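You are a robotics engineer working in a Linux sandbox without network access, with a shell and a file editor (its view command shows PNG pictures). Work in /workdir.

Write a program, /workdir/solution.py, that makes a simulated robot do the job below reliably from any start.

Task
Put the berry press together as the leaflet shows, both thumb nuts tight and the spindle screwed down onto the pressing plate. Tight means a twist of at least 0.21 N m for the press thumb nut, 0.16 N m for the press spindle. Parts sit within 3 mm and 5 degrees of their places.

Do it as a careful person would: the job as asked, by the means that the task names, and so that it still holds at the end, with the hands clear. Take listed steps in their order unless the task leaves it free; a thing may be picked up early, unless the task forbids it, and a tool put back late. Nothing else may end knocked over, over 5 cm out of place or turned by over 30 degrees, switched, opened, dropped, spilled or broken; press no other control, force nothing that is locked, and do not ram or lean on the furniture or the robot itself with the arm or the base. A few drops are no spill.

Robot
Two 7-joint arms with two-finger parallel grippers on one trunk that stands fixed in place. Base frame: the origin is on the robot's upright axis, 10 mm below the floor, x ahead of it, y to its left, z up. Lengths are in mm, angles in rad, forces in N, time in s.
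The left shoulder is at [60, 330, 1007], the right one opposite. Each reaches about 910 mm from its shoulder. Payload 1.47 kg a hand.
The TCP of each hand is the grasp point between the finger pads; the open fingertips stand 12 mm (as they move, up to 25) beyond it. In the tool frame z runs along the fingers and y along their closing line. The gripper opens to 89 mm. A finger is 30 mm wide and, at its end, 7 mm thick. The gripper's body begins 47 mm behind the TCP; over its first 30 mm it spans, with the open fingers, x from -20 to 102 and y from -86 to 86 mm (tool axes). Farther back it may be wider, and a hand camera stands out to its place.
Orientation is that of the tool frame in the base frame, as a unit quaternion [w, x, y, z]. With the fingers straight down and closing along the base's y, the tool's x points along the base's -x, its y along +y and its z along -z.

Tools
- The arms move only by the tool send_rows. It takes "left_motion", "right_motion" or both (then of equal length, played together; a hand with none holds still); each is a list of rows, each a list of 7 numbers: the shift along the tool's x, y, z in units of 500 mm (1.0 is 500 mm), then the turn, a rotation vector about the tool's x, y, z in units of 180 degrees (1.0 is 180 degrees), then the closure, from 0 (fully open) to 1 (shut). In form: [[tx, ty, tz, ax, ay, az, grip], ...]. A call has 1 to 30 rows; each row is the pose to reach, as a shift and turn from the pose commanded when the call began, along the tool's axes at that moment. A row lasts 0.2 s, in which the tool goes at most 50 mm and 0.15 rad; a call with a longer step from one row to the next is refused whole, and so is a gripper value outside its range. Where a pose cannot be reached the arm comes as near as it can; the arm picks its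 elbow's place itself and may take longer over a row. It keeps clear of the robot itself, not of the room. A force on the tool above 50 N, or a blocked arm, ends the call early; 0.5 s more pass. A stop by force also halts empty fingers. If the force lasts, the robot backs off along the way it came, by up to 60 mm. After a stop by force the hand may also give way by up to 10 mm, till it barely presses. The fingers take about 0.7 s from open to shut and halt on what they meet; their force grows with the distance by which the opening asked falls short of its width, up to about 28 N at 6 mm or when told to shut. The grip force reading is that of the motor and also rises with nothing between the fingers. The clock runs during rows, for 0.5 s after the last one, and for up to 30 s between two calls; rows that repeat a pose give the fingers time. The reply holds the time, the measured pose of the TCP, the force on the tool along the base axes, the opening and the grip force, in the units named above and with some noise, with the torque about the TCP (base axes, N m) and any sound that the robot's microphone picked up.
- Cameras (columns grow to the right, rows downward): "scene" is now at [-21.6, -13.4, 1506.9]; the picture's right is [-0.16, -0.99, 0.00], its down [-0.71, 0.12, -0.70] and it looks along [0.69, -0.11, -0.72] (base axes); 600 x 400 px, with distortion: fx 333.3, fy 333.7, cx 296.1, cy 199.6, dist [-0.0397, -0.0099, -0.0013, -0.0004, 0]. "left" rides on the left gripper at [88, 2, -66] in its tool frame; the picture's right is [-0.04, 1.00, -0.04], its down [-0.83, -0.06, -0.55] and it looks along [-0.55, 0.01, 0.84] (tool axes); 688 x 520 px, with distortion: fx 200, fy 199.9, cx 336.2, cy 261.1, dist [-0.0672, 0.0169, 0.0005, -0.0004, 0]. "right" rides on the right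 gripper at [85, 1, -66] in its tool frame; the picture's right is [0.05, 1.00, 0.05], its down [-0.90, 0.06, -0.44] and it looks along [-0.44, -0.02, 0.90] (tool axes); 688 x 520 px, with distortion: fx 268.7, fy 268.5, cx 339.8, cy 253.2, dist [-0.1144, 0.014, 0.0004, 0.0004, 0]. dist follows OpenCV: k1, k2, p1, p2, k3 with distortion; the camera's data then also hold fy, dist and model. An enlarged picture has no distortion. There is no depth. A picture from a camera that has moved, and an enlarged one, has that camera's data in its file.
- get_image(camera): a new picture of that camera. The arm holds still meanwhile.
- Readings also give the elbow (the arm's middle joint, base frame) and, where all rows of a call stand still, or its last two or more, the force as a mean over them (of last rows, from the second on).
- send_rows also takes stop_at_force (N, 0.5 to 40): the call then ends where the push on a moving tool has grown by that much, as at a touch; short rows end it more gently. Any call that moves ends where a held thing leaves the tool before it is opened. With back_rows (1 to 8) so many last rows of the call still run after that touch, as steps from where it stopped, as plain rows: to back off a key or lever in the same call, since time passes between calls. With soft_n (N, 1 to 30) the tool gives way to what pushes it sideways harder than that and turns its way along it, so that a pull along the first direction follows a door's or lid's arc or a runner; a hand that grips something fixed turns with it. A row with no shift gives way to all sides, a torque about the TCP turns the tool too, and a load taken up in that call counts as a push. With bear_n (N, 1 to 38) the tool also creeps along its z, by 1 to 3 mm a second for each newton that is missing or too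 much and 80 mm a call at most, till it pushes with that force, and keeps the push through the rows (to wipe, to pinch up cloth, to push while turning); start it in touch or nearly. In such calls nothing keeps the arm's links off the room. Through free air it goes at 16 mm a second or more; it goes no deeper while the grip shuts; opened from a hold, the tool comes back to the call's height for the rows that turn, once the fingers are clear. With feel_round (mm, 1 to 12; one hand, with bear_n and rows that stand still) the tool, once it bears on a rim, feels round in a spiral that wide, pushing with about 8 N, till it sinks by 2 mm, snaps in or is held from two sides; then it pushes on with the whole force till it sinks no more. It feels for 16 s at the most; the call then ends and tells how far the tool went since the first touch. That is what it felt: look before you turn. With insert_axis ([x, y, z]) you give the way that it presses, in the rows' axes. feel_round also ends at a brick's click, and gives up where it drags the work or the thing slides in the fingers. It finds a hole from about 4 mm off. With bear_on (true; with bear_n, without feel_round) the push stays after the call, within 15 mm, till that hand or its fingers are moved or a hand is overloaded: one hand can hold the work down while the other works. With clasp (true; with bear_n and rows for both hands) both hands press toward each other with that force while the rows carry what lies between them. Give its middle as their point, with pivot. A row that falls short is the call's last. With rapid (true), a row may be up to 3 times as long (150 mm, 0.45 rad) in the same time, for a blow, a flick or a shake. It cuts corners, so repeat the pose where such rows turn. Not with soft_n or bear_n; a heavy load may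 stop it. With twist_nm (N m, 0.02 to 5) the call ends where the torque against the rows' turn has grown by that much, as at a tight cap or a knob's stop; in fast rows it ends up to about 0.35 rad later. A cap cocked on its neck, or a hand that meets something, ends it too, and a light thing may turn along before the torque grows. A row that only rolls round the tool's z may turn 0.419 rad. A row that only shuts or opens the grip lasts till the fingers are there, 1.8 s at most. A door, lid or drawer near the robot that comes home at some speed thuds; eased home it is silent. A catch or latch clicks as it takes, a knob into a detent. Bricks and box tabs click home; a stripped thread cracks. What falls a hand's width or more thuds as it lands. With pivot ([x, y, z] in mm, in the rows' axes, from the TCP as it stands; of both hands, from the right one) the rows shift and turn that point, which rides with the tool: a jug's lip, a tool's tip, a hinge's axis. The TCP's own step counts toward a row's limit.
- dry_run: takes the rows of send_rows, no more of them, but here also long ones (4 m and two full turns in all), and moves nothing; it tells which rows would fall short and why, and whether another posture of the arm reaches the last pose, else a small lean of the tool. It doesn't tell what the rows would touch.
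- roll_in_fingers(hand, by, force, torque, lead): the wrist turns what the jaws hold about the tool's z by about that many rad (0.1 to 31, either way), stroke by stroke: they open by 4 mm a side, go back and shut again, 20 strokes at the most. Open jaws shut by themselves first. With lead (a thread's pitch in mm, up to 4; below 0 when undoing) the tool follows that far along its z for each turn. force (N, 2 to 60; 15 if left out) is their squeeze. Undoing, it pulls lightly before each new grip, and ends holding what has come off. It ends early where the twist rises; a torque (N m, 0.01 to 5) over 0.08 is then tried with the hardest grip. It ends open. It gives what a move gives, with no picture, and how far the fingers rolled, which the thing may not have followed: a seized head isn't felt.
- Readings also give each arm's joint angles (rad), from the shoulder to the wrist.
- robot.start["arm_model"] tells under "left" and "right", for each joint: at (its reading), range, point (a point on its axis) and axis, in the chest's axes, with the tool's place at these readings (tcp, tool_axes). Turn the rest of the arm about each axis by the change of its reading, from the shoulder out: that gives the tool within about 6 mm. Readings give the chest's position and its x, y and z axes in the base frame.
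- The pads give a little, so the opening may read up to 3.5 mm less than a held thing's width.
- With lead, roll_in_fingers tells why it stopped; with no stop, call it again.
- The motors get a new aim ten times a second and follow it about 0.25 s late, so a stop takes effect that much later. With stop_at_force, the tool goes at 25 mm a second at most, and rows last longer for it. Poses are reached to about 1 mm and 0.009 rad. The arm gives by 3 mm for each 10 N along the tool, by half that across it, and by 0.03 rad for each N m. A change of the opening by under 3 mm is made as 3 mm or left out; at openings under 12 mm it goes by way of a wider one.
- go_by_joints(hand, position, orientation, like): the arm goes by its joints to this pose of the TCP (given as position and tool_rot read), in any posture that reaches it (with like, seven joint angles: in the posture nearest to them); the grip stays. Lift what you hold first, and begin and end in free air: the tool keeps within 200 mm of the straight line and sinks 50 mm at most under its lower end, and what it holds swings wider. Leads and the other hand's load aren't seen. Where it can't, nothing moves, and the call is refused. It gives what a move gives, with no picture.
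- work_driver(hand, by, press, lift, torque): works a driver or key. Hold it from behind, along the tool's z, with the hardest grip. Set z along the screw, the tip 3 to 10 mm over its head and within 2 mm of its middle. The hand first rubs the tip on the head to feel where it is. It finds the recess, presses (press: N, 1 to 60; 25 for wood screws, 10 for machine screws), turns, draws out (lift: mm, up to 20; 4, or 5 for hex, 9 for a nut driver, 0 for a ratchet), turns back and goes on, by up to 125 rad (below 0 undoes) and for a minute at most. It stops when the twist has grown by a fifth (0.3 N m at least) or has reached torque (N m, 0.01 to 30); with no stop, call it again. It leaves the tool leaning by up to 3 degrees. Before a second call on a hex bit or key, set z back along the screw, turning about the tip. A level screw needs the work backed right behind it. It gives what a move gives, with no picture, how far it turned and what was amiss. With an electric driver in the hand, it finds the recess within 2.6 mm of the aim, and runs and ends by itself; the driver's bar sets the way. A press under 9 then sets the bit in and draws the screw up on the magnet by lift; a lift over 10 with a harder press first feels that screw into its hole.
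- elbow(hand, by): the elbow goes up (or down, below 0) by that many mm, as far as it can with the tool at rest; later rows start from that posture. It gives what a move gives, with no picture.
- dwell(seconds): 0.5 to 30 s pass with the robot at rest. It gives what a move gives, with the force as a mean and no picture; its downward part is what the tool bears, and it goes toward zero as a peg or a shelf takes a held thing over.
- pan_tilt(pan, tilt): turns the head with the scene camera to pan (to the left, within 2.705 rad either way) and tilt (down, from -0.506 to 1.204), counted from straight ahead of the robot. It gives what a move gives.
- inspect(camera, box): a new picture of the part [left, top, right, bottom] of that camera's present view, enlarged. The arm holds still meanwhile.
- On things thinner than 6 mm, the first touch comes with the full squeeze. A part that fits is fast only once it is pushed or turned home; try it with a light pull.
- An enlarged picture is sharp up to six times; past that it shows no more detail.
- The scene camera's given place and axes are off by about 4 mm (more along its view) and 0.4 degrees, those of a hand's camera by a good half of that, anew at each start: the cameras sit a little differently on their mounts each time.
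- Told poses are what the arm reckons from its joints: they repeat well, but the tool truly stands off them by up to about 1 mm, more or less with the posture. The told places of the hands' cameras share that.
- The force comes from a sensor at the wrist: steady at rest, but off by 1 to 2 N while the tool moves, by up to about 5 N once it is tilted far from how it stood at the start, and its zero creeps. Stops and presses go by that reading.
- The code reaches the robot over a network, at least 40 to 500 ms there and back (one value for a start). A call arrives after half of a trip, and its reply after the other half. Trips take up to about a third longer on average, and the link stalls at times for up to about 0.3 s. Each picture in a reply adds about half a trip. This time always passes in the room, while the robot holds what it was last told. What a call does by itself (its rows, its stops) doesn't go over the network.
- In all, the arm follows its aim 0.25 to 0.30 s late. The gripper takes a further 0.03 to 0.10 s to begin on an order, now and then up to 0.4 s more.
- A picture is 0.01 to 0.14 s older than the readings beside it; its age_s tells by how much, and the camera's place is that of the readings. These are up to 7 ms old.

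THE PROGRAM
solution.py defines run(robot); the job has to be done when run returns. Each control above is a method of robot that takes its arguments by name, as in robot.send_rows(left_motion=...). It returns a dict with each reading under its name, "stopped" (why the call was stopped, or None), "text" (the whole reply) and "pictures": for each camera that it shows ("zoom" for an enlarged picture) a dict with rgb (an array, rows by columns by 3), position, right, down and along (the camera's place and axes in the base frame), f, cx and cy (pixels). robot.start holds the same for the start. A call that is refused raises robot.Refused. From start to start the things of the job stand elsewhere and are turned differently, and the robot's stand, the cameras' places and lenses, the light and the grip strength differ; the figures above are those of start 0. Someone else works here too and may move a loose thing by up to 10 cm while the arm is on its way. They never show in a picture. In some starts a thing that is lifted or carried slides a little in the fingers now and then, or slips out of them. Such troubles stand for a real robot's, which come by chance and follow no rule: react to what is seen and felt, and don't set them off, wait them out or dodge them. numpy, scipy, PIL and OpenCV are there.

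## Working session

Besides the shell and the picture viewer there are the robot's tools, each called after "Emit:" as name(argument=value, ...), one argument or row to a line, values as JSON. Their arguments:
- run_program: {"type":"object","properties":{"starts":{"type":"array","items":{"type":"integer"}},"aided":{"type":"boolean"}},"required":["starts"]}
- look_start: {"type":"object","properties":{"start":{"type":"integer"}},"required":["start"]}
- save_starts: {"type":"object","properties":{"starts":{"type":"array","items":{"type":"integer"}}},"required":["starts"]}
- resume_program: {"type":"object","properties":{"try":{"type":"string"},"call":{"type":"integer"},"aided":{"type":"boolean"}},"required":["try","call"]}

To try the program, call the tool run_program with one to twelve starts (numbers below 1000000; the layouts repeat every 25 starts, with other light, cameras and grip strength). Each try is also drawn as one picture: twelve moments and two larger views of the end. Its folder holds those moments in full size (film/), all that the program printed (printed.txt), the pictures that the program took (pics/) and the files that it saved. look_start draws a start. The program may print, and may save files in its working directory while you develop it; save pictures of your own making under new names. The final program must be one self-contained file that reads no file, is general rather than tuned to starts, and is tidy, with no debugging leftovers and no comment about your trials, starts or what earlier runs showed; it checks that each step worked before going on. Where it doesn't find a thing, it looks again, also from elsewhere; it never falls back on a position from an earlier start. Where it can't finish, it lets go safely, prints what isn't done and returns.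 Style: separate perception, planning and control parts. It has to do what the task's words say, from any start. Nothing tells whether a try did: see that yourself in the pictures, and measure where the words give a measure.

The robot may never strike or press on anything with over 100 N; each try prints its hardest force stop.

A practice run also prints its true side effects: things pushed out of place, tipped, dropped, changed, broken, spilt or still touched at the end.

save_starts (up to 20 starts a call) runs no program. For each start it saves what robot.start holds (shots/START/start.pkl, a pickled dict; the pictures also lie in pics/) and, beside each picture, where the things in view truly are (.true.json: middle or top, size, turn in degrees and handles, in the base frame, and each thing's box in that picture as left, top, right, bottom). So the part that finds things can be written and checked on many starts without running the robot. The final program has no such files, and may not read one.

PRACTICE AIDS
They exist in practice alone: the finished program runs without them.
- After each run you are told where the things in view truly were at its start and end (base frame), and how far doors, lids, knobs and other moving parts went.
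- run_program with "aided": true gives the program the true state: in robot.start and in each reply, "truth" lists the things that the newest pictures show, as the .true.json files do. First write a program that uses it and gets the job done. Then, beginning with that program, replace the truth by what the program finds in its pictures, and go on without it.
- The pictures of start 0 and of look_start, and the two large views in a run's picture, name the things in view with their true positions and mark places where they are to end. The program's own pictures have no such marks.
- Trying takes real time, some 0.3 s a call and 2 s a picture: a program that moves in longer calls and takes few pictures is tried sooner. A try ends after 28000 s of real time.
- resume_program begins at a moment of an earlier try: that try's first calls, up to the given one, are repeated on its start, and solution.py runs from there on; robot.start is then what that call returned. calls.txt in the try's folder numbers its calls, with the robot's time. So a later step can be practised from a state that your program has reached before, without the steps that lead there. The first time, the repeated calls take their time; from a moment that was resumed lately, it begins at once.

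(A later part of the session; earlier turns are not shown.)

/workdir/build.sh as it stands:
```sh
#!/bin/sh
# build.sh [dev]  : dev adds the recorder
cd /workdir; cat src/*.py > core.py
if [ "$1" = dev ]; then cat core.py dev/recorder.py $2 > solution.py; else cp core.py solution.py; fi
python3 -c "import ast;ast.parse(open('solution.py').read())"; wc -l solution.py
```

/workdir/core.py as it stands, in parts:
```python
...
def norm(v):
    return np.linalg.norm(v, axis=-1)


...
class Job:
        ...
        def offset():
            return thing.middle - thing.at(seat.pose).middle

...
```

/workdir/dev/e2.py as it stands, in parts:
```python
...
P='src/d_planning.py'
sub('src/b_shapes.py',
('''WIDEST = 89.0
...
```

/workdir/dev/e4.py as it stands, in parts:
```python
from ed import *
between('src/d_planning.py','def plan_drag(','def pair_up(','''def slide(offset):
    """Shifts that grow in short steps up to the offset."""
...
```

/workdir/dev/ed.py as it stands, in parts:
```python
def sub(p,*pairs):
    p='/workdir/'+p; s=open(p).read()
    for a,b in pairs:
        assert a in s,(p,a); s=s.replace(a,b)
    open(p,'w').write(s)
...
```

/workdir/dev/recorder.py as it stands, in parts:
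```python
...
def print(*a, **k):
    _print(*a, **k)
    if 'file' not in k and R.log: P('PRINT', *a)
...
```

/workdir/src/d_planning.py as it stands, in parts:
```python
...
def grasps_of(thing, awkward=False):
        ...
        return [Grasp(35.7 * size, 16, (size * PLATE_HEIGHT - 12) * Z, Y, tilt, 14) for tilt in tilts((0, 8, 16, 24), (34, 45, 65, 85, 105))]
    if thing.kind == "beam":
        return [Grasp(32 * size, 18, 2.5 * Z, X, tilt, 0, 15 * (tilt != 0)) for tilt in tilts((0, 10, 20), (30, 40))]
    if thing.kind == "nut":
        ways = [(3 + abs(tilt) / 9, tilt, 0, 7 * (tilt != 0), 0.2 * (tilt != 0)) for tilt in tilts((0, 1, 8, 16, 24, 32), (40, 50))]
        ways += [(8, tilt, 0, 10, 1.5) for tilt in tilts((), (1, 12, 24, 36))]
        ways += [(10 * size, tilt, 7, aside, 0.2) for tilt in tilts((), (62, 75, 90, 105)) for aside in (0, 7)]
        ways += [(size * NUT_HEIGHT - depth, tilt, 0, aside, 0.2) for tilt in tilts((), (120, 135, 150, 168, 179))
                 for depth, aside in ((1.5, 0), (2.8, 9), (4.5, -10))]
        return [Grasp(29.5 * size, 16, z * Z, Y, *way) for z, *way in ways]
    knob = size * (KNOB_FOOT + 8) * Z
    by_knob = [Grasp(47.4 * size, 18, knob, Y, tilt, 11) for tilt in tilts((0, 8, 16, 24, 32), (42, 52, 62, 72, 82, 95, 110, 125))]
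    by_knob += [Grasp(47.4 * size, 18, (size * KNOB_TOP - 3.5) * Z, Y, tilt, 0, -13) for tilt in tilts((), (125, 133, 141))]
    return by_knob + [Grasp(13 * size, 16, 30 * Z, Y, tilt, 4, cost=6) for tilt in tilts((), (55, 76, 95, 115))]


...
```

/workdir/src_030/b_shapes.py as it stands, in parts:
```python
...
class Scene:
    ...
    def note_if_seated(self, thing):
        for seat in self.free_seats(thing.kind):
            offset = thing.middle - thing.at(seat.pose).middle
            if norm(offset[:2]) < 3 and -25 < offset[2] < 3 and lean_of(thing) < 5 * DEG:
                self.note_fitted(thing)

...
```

```bash
cd /workdir/dev && python3 - <<'E'
from ed import *
sub('src/b_shapes.py',("norm(offset[:2]) < 3 and -25","norm(offset[:2]) < 4.5 and -25"))
sub('src/d_planning.py',("((1.5, 0), (2.8, 9), (4.5, -10))","((1.5, 0), (2.8, 9))"))
E
cd /workdir; diff -r src src_030; ls runs | tail -20; ls runs/030_*13*/ ; ls runs/030_*13*/pics | head -30; cat mont.py; awk 'length>130' src/*.py | wc -l;  awk 'length>120' src/*.py | wc -l
```

```text
diff -r src/b_shapes.py src_030/b_shapes.py
253c253
<             if norm(offset[:2]) < 4.5 and -25 < offset[2] < 3 and lean_of(thing) < 5 * DEG:
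---
>             if norm(offset[:2]) < 3 and -25 < offset[2] < 3 and lean_of(thing) < 5 * DEG:
diff -r src/c_perception.py src_030/c_perception.py
334,335c334
<         lying = tilted([0], (66.5, 76, 86, 100), 5) + tilted([BOARD_TOP], (76, 92), 5)
<         return standing + lying + fallen * tilted(low + high, (55, 70, 85, 100), 6)
---
>         return standing + tilted([0], (66.5, 76, 86), 5) + tilted([BOARD_TOP], [76], 5) + fallen * tilted(low + high, (55, 70, 85, 100), 6)
diff -r src/d_planning.py src_030/d_planning.py
183,184c183
<         ways += [(size * NUT_HEIGHT - depth, tilt, 0, aside, 0.2) for tilt in tilts((), (120, 135, 150, 168, 179))
<                  for depth, aside in ((1.5, 0), (2.8, 9))]
---
>         ways += [(size * NUT_HEIGHT - 1.5 - aside / 7, tilt, 0, aside, 0.2) for tilt in tilts((), (120, 135, 150, 168, 179)) for aside in (0, 9)]
188d186
<     by_knob += [Grasp(47.4 * size, 18, (size * KNOB_TOP - 3.5) * Z, Y, tilt, 0, -13) for tilt in tilts((), (125, 133, 141))]
252,253c250
<             "plate": [(floor[2:], all_round, [112 * Y])],
<             "spindle": [(floor[2:], all_round, [76 * Y]), (floor, [0], [180 * Y])]}
---
>             "plate": [(floor[2:], all_round, [112 * Y])], "spindle": [(floor[2:], all_round, [76 * Y])]}
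281c278
<     """Level offsets by which a thing can slide freely to where it is easier to take; the best first."""
---
>     """Level offsets by which a thing can slide freely to where a hand could take it; the best first."""
287c284
<         return np.sum(1 / (2 + Holds(moved, grasps, others, scene).costs)) / (50 + norm(offset)) ** 0.7
---
>         return np.sum(1 / (2 + Holds(moved, grasps, others, scene).costs)) / (100 + norm(offset))
293c290
<     return offsets[np.argsort(-eases)[: np.sum(eases > ease(0 * Z))]]
---
>     return offsets[np.argsort(-eases)[: np.count_nonzero(eases)]]
027_start84
027_start87
028_start78
028_start81
028_start85
029_start78
029_start81
029_start85
030_start13
030_start14
030_start15
030_start16
030_start17
030_start18
030_start19
030_start20
030_start21
030_start22
030_start23
030_start24
calls.txt
end.pkl
film
film.png
log.txt
pics
printed.txt
solution.py
v0003.pkl
v0005.pkl
v0007.pkl
v0009.pkl
v0012.pkl
v0013.pkl
v0014.pkl
v0017.pkl
v0019.pkl
v0021.pkl
v0023.pkl
v0025.pkl
v0027.pkl
v0029.pkl
v0045.pkl
v0047.pkl
v0049.pkl
v0051.pkl
v0053.pkl
v0055.pkl
v0067.pkl
v0069.pkl
v0071.pkl
v0074.pkl
v0077.pkl
v0079.pkl
v0081.pkl
v0083.pkl
v0085.pkl
v0087.pkl
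v0090.pkl
v0091.pkl
v0092.pkl
v0100.pkl
v0101.pkl
v0102.pkl
v0109.pkl
v0110.pkl
v0111.pkl
v0113.pkl
v0114.pkl
v0115.pkl
v0124.pkl
v0125.pkl
v0126.pkl
v0132.pkl
v0133.pkl
v0134.pkl
v0136.pkl
v0137.pkl
v0138.pkl
v0147.pkl
v0148.pkl
v0149.pkl
v0155.pkl
v0156.pkl
v0157.pkl
v0159.pkl
v0160.pkl
v0161.pkl
v0169.pkl
v0170.pkl
v0171.pkl
v0178.pkl
v0179.pkl
v0180.pkl
v0182.pkl
v0183.pkl
v0184.pkl
v0192.pkl
v0193.pkl
v0194.pkl
v0200.pkl
v0201.pkl
v0202.pkl
v0208.pkl
v0209.pkl
v0210.pkl
v0218.pkl
v0219.pkl
v0220.pkl
v0226.pkl
v0227.pkl
v0228.pkl
v0230.pkl
v0231.pkl
v0232.pkl
v0240.pkl
v0241.pkl
v0242.pkl
v0248.pkl
v0249.pkl
v0250.pkl
v0256.pkl
v0257.pkl
v0258.pkl
v0266.pkl
v0267.pkl
v0268.pkl
v0274.pkl
v0275.pkl
v0276.pkl
v0289.pkl
v0290.pkl
v0291.pkl
v0300.pkl
v0301.pkl
v0302.pkl
v0307.pkl
v0308.pkl
v0309.pkl
v0311.pkl
v0312.pkl
v0313.pkl
v0317.pkl
v0319.pkl
v0321.pkl
v0323.pkl
v0325.pkl
v0327.pkl
v0331.pkl
v0333.pkl
v0334.pkl
v0335.pkl
v0342.pkl
v0343.pkl
v0344.pkl
v0351.pkl
v0352.pkl
v0353.pkl
v0355.pkl
v0356.pkl
v0357.pkl
v0365.pkl
v0366.pkl
v0367.pkl
v0372.pkl
v0373.pkl
v0374.pkl
v0379.pkl
v0380.pkl
v0381.pkl
v0390.pkl
v0391.pkl
v0392.pkl
v0398.pkl
v0399.pkl
v0400.pkl
v0413.pkl
v0414.pkl
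v0415.pkl
v0420.pkl
v0421.pkl
v0422.pkl
v0430.pkl
v0431.pkl
v0432.pkl
v0438.pkl
v0439.pkl
v0440.pkl
v0449.pkl
v0450.pkl
v0451.pkl
v0453.pkl
v0454.pkl
v0455.pkl
v0464.pkl
v0465.pkl
v0466.pkl
v0472.pkl
v0473.pkl
v0474.pkl
v0485.pkl
v0486.pkl
v0487.pkl
v0489.pkl
v0491.pkl
v0493.pkl
v0497.pkl
000_left.json
000_left.png
000_right.json
000_right.png
000_scene.json
000_scene.png
004_zoom.json
004_zoom.png
007_zoom.json
007_zoom.png
009_zoom.json
009_zoom.png
011_zoom.json
011_zoom.png
015_zoom.json
015_zoom.png
016_zoom.json
016_zoom.png
017_zoom.json
017_zoom.png
021_zoom.json
021_zoom.png
024_zoom.json
024_zoom.png
026_zoom.json
026_zoom.png
029_zoom.json
029_zoom.png
031_zoom.json
031_zoom.png
import sys, cv2, numpy as np
def mont(files, out, cols=3, w=None):
    ims=[cv2.imread(f) if isinstance(f,str) else f for f in files]
    ims=[i for i in ims if i is not None] or [np.zeros((20,20,3),np.uint8)]
    if w: ims=[cv2.resize(i,(w,int(i.shape[0]*w/i.shape[1])),interpolation=cv2.INTER_AREA if w<i.shape[1] else cv2.INTER_CUBIC) for i in ims]
    H=max(i.shape[0] for i in ims); W=max(i.shape[1] for i in ims)
    rows=(len(ims)+cols-1)//cols
    M=np.zeros((rows*H,cols*W,3),np.uint8)
    for k,i in enumerate(ims):
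        if i.ndim==2: i=cv2.cvtColor(i,cv2.COLOR_GRAY2BGR)
        M[k//cols*H:k//cols*H+i.shape[0],k%cols*W:k%cols*W+i.shape[1]]=i
    cv2.imwrite(out,M)
if __name__=='__main__':
    mont(sys.argv[4:],sys.argv[1],int(sys.argv[2]),int(sys.argv[3]) or None)
17
69
```

```bash
cd /workdir && grep -n "offset\[:2\]" src/b_shapes.py && grep -n "2.8, 9" src/d_planning.py && python3 mont.py v/leaf.png 3 600 $(for s in 13 14 15 16 17 18 19 20 21 22 23 24; do ls runs/030_start$s/pics/*zoom.png | sed -n 7p; done)
```

```text
253:            if norm(offset[:2]) < 4.5 and -25 < offset[2] < 3 and lean_of(thing) < 5 * DEG:
184:                 for depth, aside in ((1.5, 0), (2.8, 9))]
```

View /workdir/v/leaf.png

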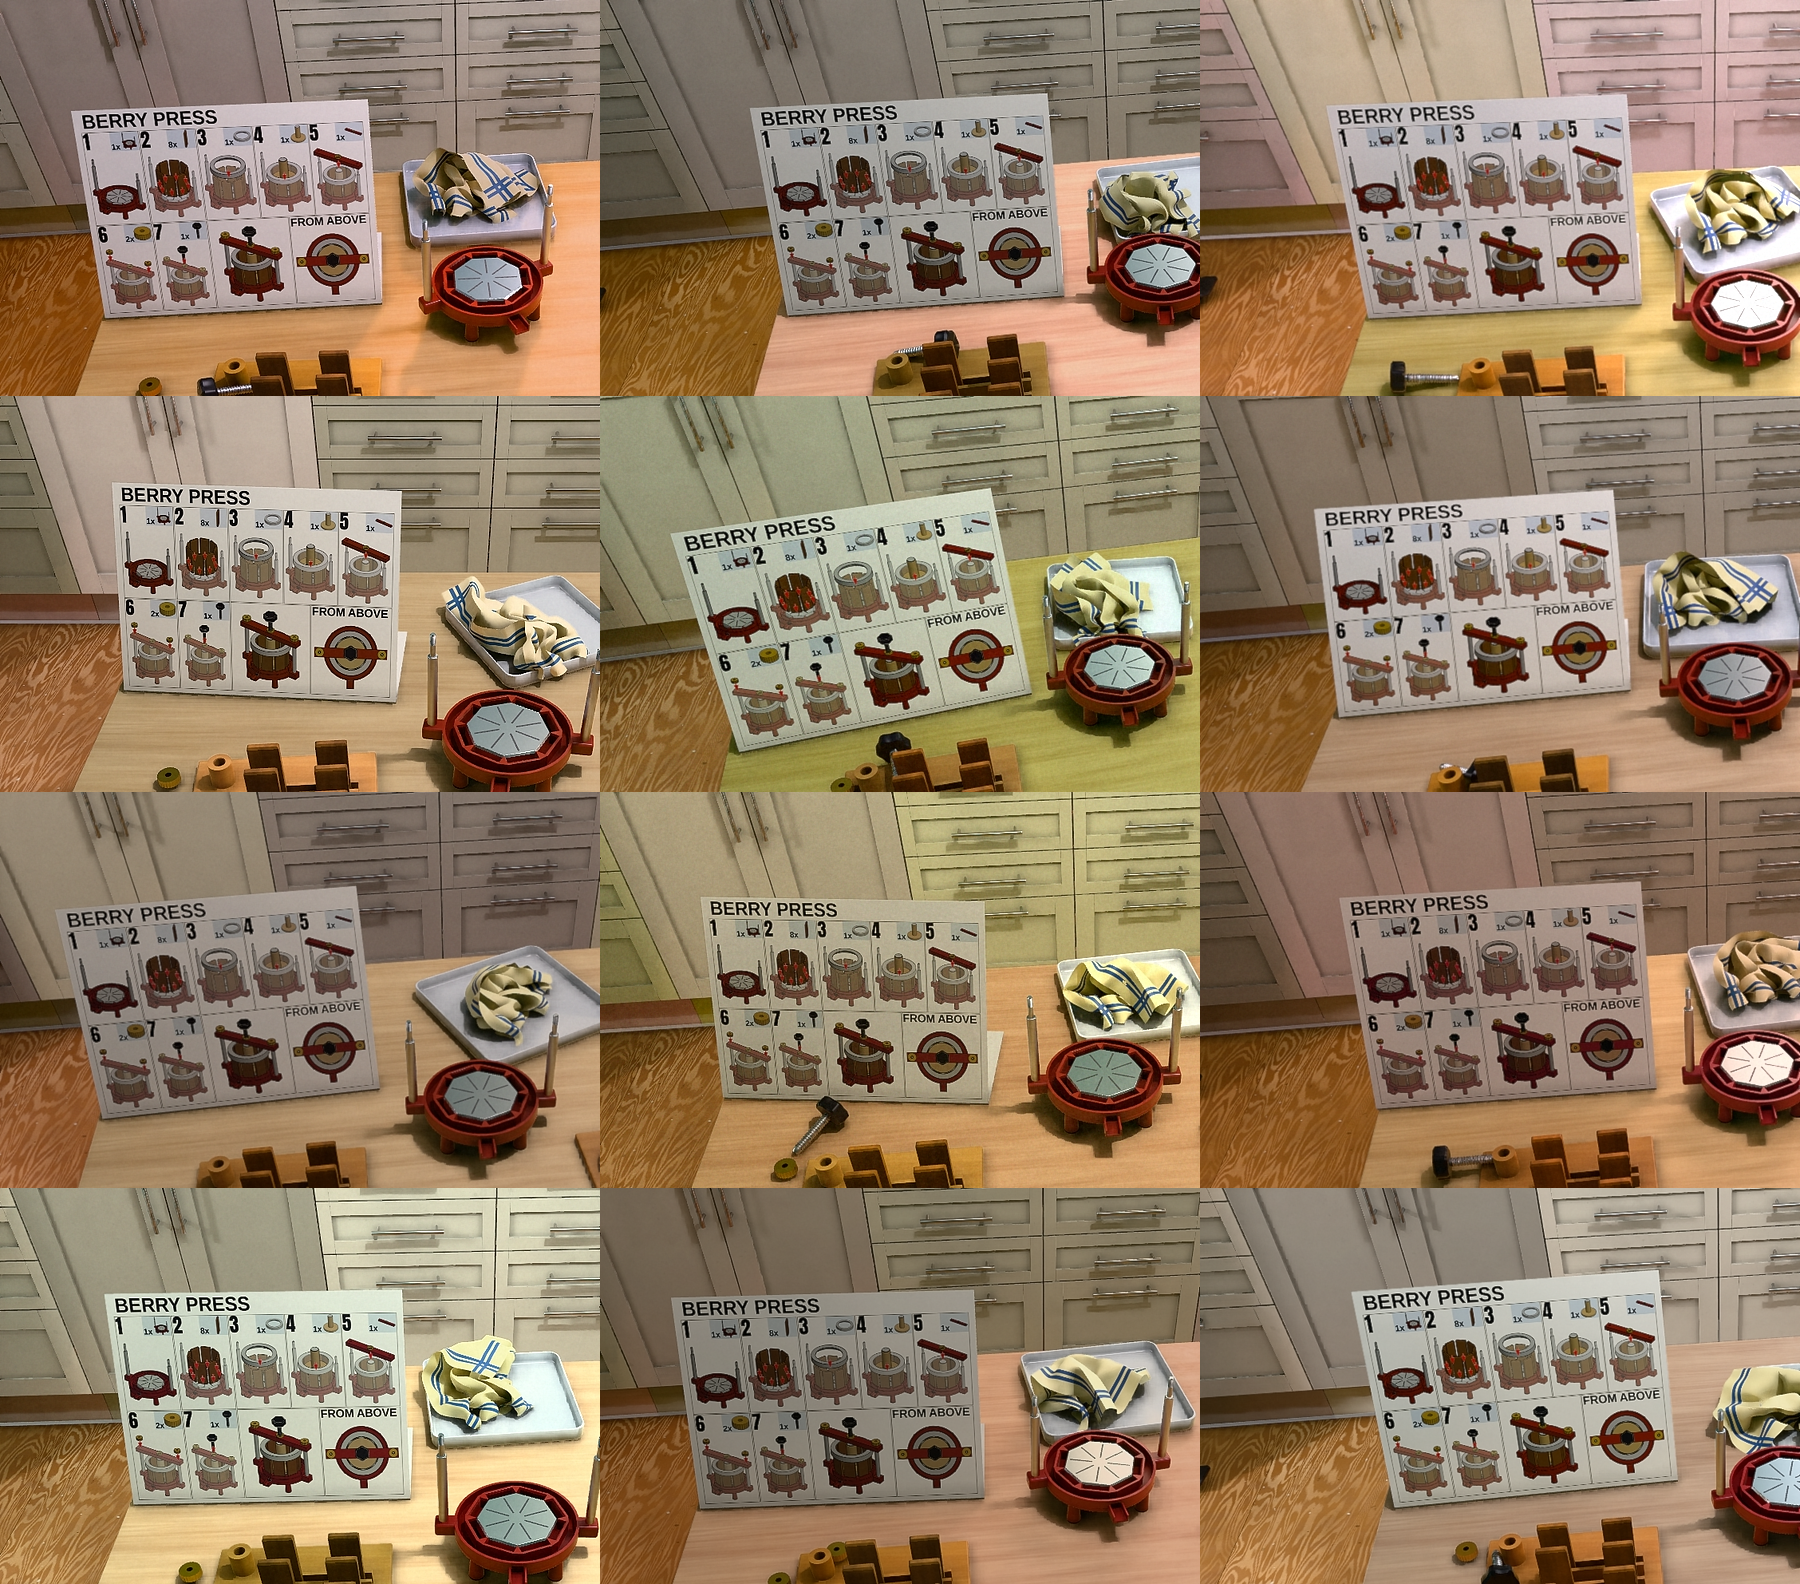

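```bash
cd /workdir && ./build.sh && python3 - <<'E'
import ast,re,collections
src=open('solution.py').read()
t=ast.parse(src)
names=collections.Counter(re.findall(r'[A-Za-z_]\w*',src))
for n in ast.walk(t):
    if isinstance(n,(ast.FunctionDef,ast.ClassDef)) and names[n.name]<2: print('unused',n.name)
    if isinstance(n,ast.Name) and isinstance(n.ctx,ast.Store) and names[n.id]<2: print('unused var',n.id)
    if isinstance(n,ast.Attribute) and isinstance(n.ctx,ast.Store) and len(re.findall(r'\.'+n.attr+r'\b',src))<2: print('unused attr',n.attr)
for f in ast.walk(t):
    if isinstance(f,ast.FunctionDef):
        st={n.id for n in ast.walk(f) if isinstance(n,ast.Name) and isinstance(n.ctx,ast.Store)}|{a.arg for a in f.args.args}
        ld={n.id for n in ast.walk(f) if isinstance(n,ast.Name) and isinstance(n.ctx,ast.Load)}
        if st-ld-{'_','self'}: print(f.name,st-ld-{'_','self'})
E
awk 'length>128 {print FILENAME":"FNR": "$0}' src/*.py; grep -n -B1 -A1 '^$' solution.py | awk -F'[:-]' 'BEGIN{c=0} {if ($0 ~ /^[0-9]+:$/) {c++; if (c>2) print "3 blanks at", $1} else c=0}'
```

```text
1967 solution.py
unused run
src/b_shapes.py:196:     return np.array([shift(middle) @ flip @ turn(k * 2 * np.pi / count * Z) @ shift(-middle) for flip in flips for k in range(count)])
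src/c_perception.py:8: SURE = {"pan": 0.45, "rack": 0.3, "leaflet": 0.3, "stave": 0.52, "hoop": 0.55, "plate": 0.5, "beam": 0.55, "nut": 0.54, "spindle": 0.48}
src/c_perception.py:75:         layers = [np.clip(layer - np.median(layer) + 150, 0, 255).astype(np.uint8) for layer in cv2.split(self.image * np.float32((0.8, 2, 2)))]
src/c_perception.py:222:         total = total + view.support(np.float32(points) @ turned + origin(poses)[:, None], np.float32(directions) @ turned).sum(1)
src/c_perception.py:337:         return tilted(low + (RAIL_TOP,), (0, 180), 1) + tilted((0, BOARD_TOP), [25], 12) + fallen * tilted(low + high, (0, 25, 55, 90, 125, 155, 180), 15)
src/c_perception.py:338:     return tilted(low, [0], 1) + fallen * tilted(low + high, (0, 6, 12, 19, 27) if kind == "hoop" else (0, 7, 15, 104, 112, 120), 6)
src/c_perception.py:375:     wires = np.vstack([loop(section, z, 10) for z in (2, length - 2)] + [line((x, y, 0), (x, y, length), 14) for x, y in section])
src/c_perception.py:379:         poses = np.vstack([frame((a + b) / 2, b - a, X + Y) @ shift(slide * Z) @ rolls for slide in np.arange(-slack, slack + 1, 3)])
src/c_perception.py:396:         found = (guess for spot in dark_spots(views, scene, centre, radius + 30) for guess in first(4, candidates(spot, 85 * Z, 16)))
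src/c_perception.py:397:         return best_fits(views, scene, (guess.at(guess.pose @ turn(roll * DEG * Z)) for guess in found for roll in (0, 20, 40)), 1)
src/d_planning.py:127:         if passable(across, 22) and passable(up, at_start - 0.3 * abs(at_start)) and passable(down, at_goal - 0.3 * abs(at_goal)):
src/d_planning.py:168:         by_edges = [(z, tilt) for z in (top - 20, middle - 15, 8) for tilt in tilts((), (45, 58, 70, 89) if z > middle else (70, 89))]
src/d_planning.py:174:         return [Grasp(19.5, 14, wall, side * draft, tilt, 12 - abs(tilt) / 6) for side in (1, -1) for tilt in tilts((0, 8, 16), (24, 32))]
src/d_planning.py:176:         return [Grasp(35.7 * size, 16, (size * PLATE_HEIGHT - 12) * Z, Y, tilt, 14) for tilt in tilts((0, 8, 16, 24), (34, 45, 65, 85, 105))]
src/d_planning.py:180:         ways = [(3 + abs(tilt) / 9, tilt, 0, 7 * (tilt != 0), 0.2 * (tilt != 0)) for tilt in tilts((0, 1, 8, 16, 24, 32), (40, 50))]
src/d_planning.py:187:     by_knob = [Grasp(47.4 * size, 18, knob, Y, tilt, 11) for tilt in tilts((0, 8, 16, 24, 32), (42, 52, 62, 72, 82, 95, 110, 125))]
src/d_planning.py:233:         return [Seat(rack, shift(x, y, BOARD_TOP) @ turn(90 * DEG * Z), RAIL_TOP - BOARD_TOP) for x in GROOVES for y in (-45, 0, 45)]
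src/d_planning.py:248:     floor, rails = [(x, y, z) for x in (20, 95) for y, z in ((125, BOARD_TOP), (215, 0))], [(x, -20, RAIL_TOP) for x in GROOVES[:2]]
src/d_planning.py:322:     targets = [Holds(things[0], grasps, scene.without(*things) + [placed[other] for other in seats if other is not seat], scene, seat)
src/d_planning.py:385:     places = places[(angle_between(centre - places, axis(pan.pose, 0) + X) < 35 * DEG) & (scene.depth_on_table(places) > 85 * pan.size)]
3 blanks at 154
```

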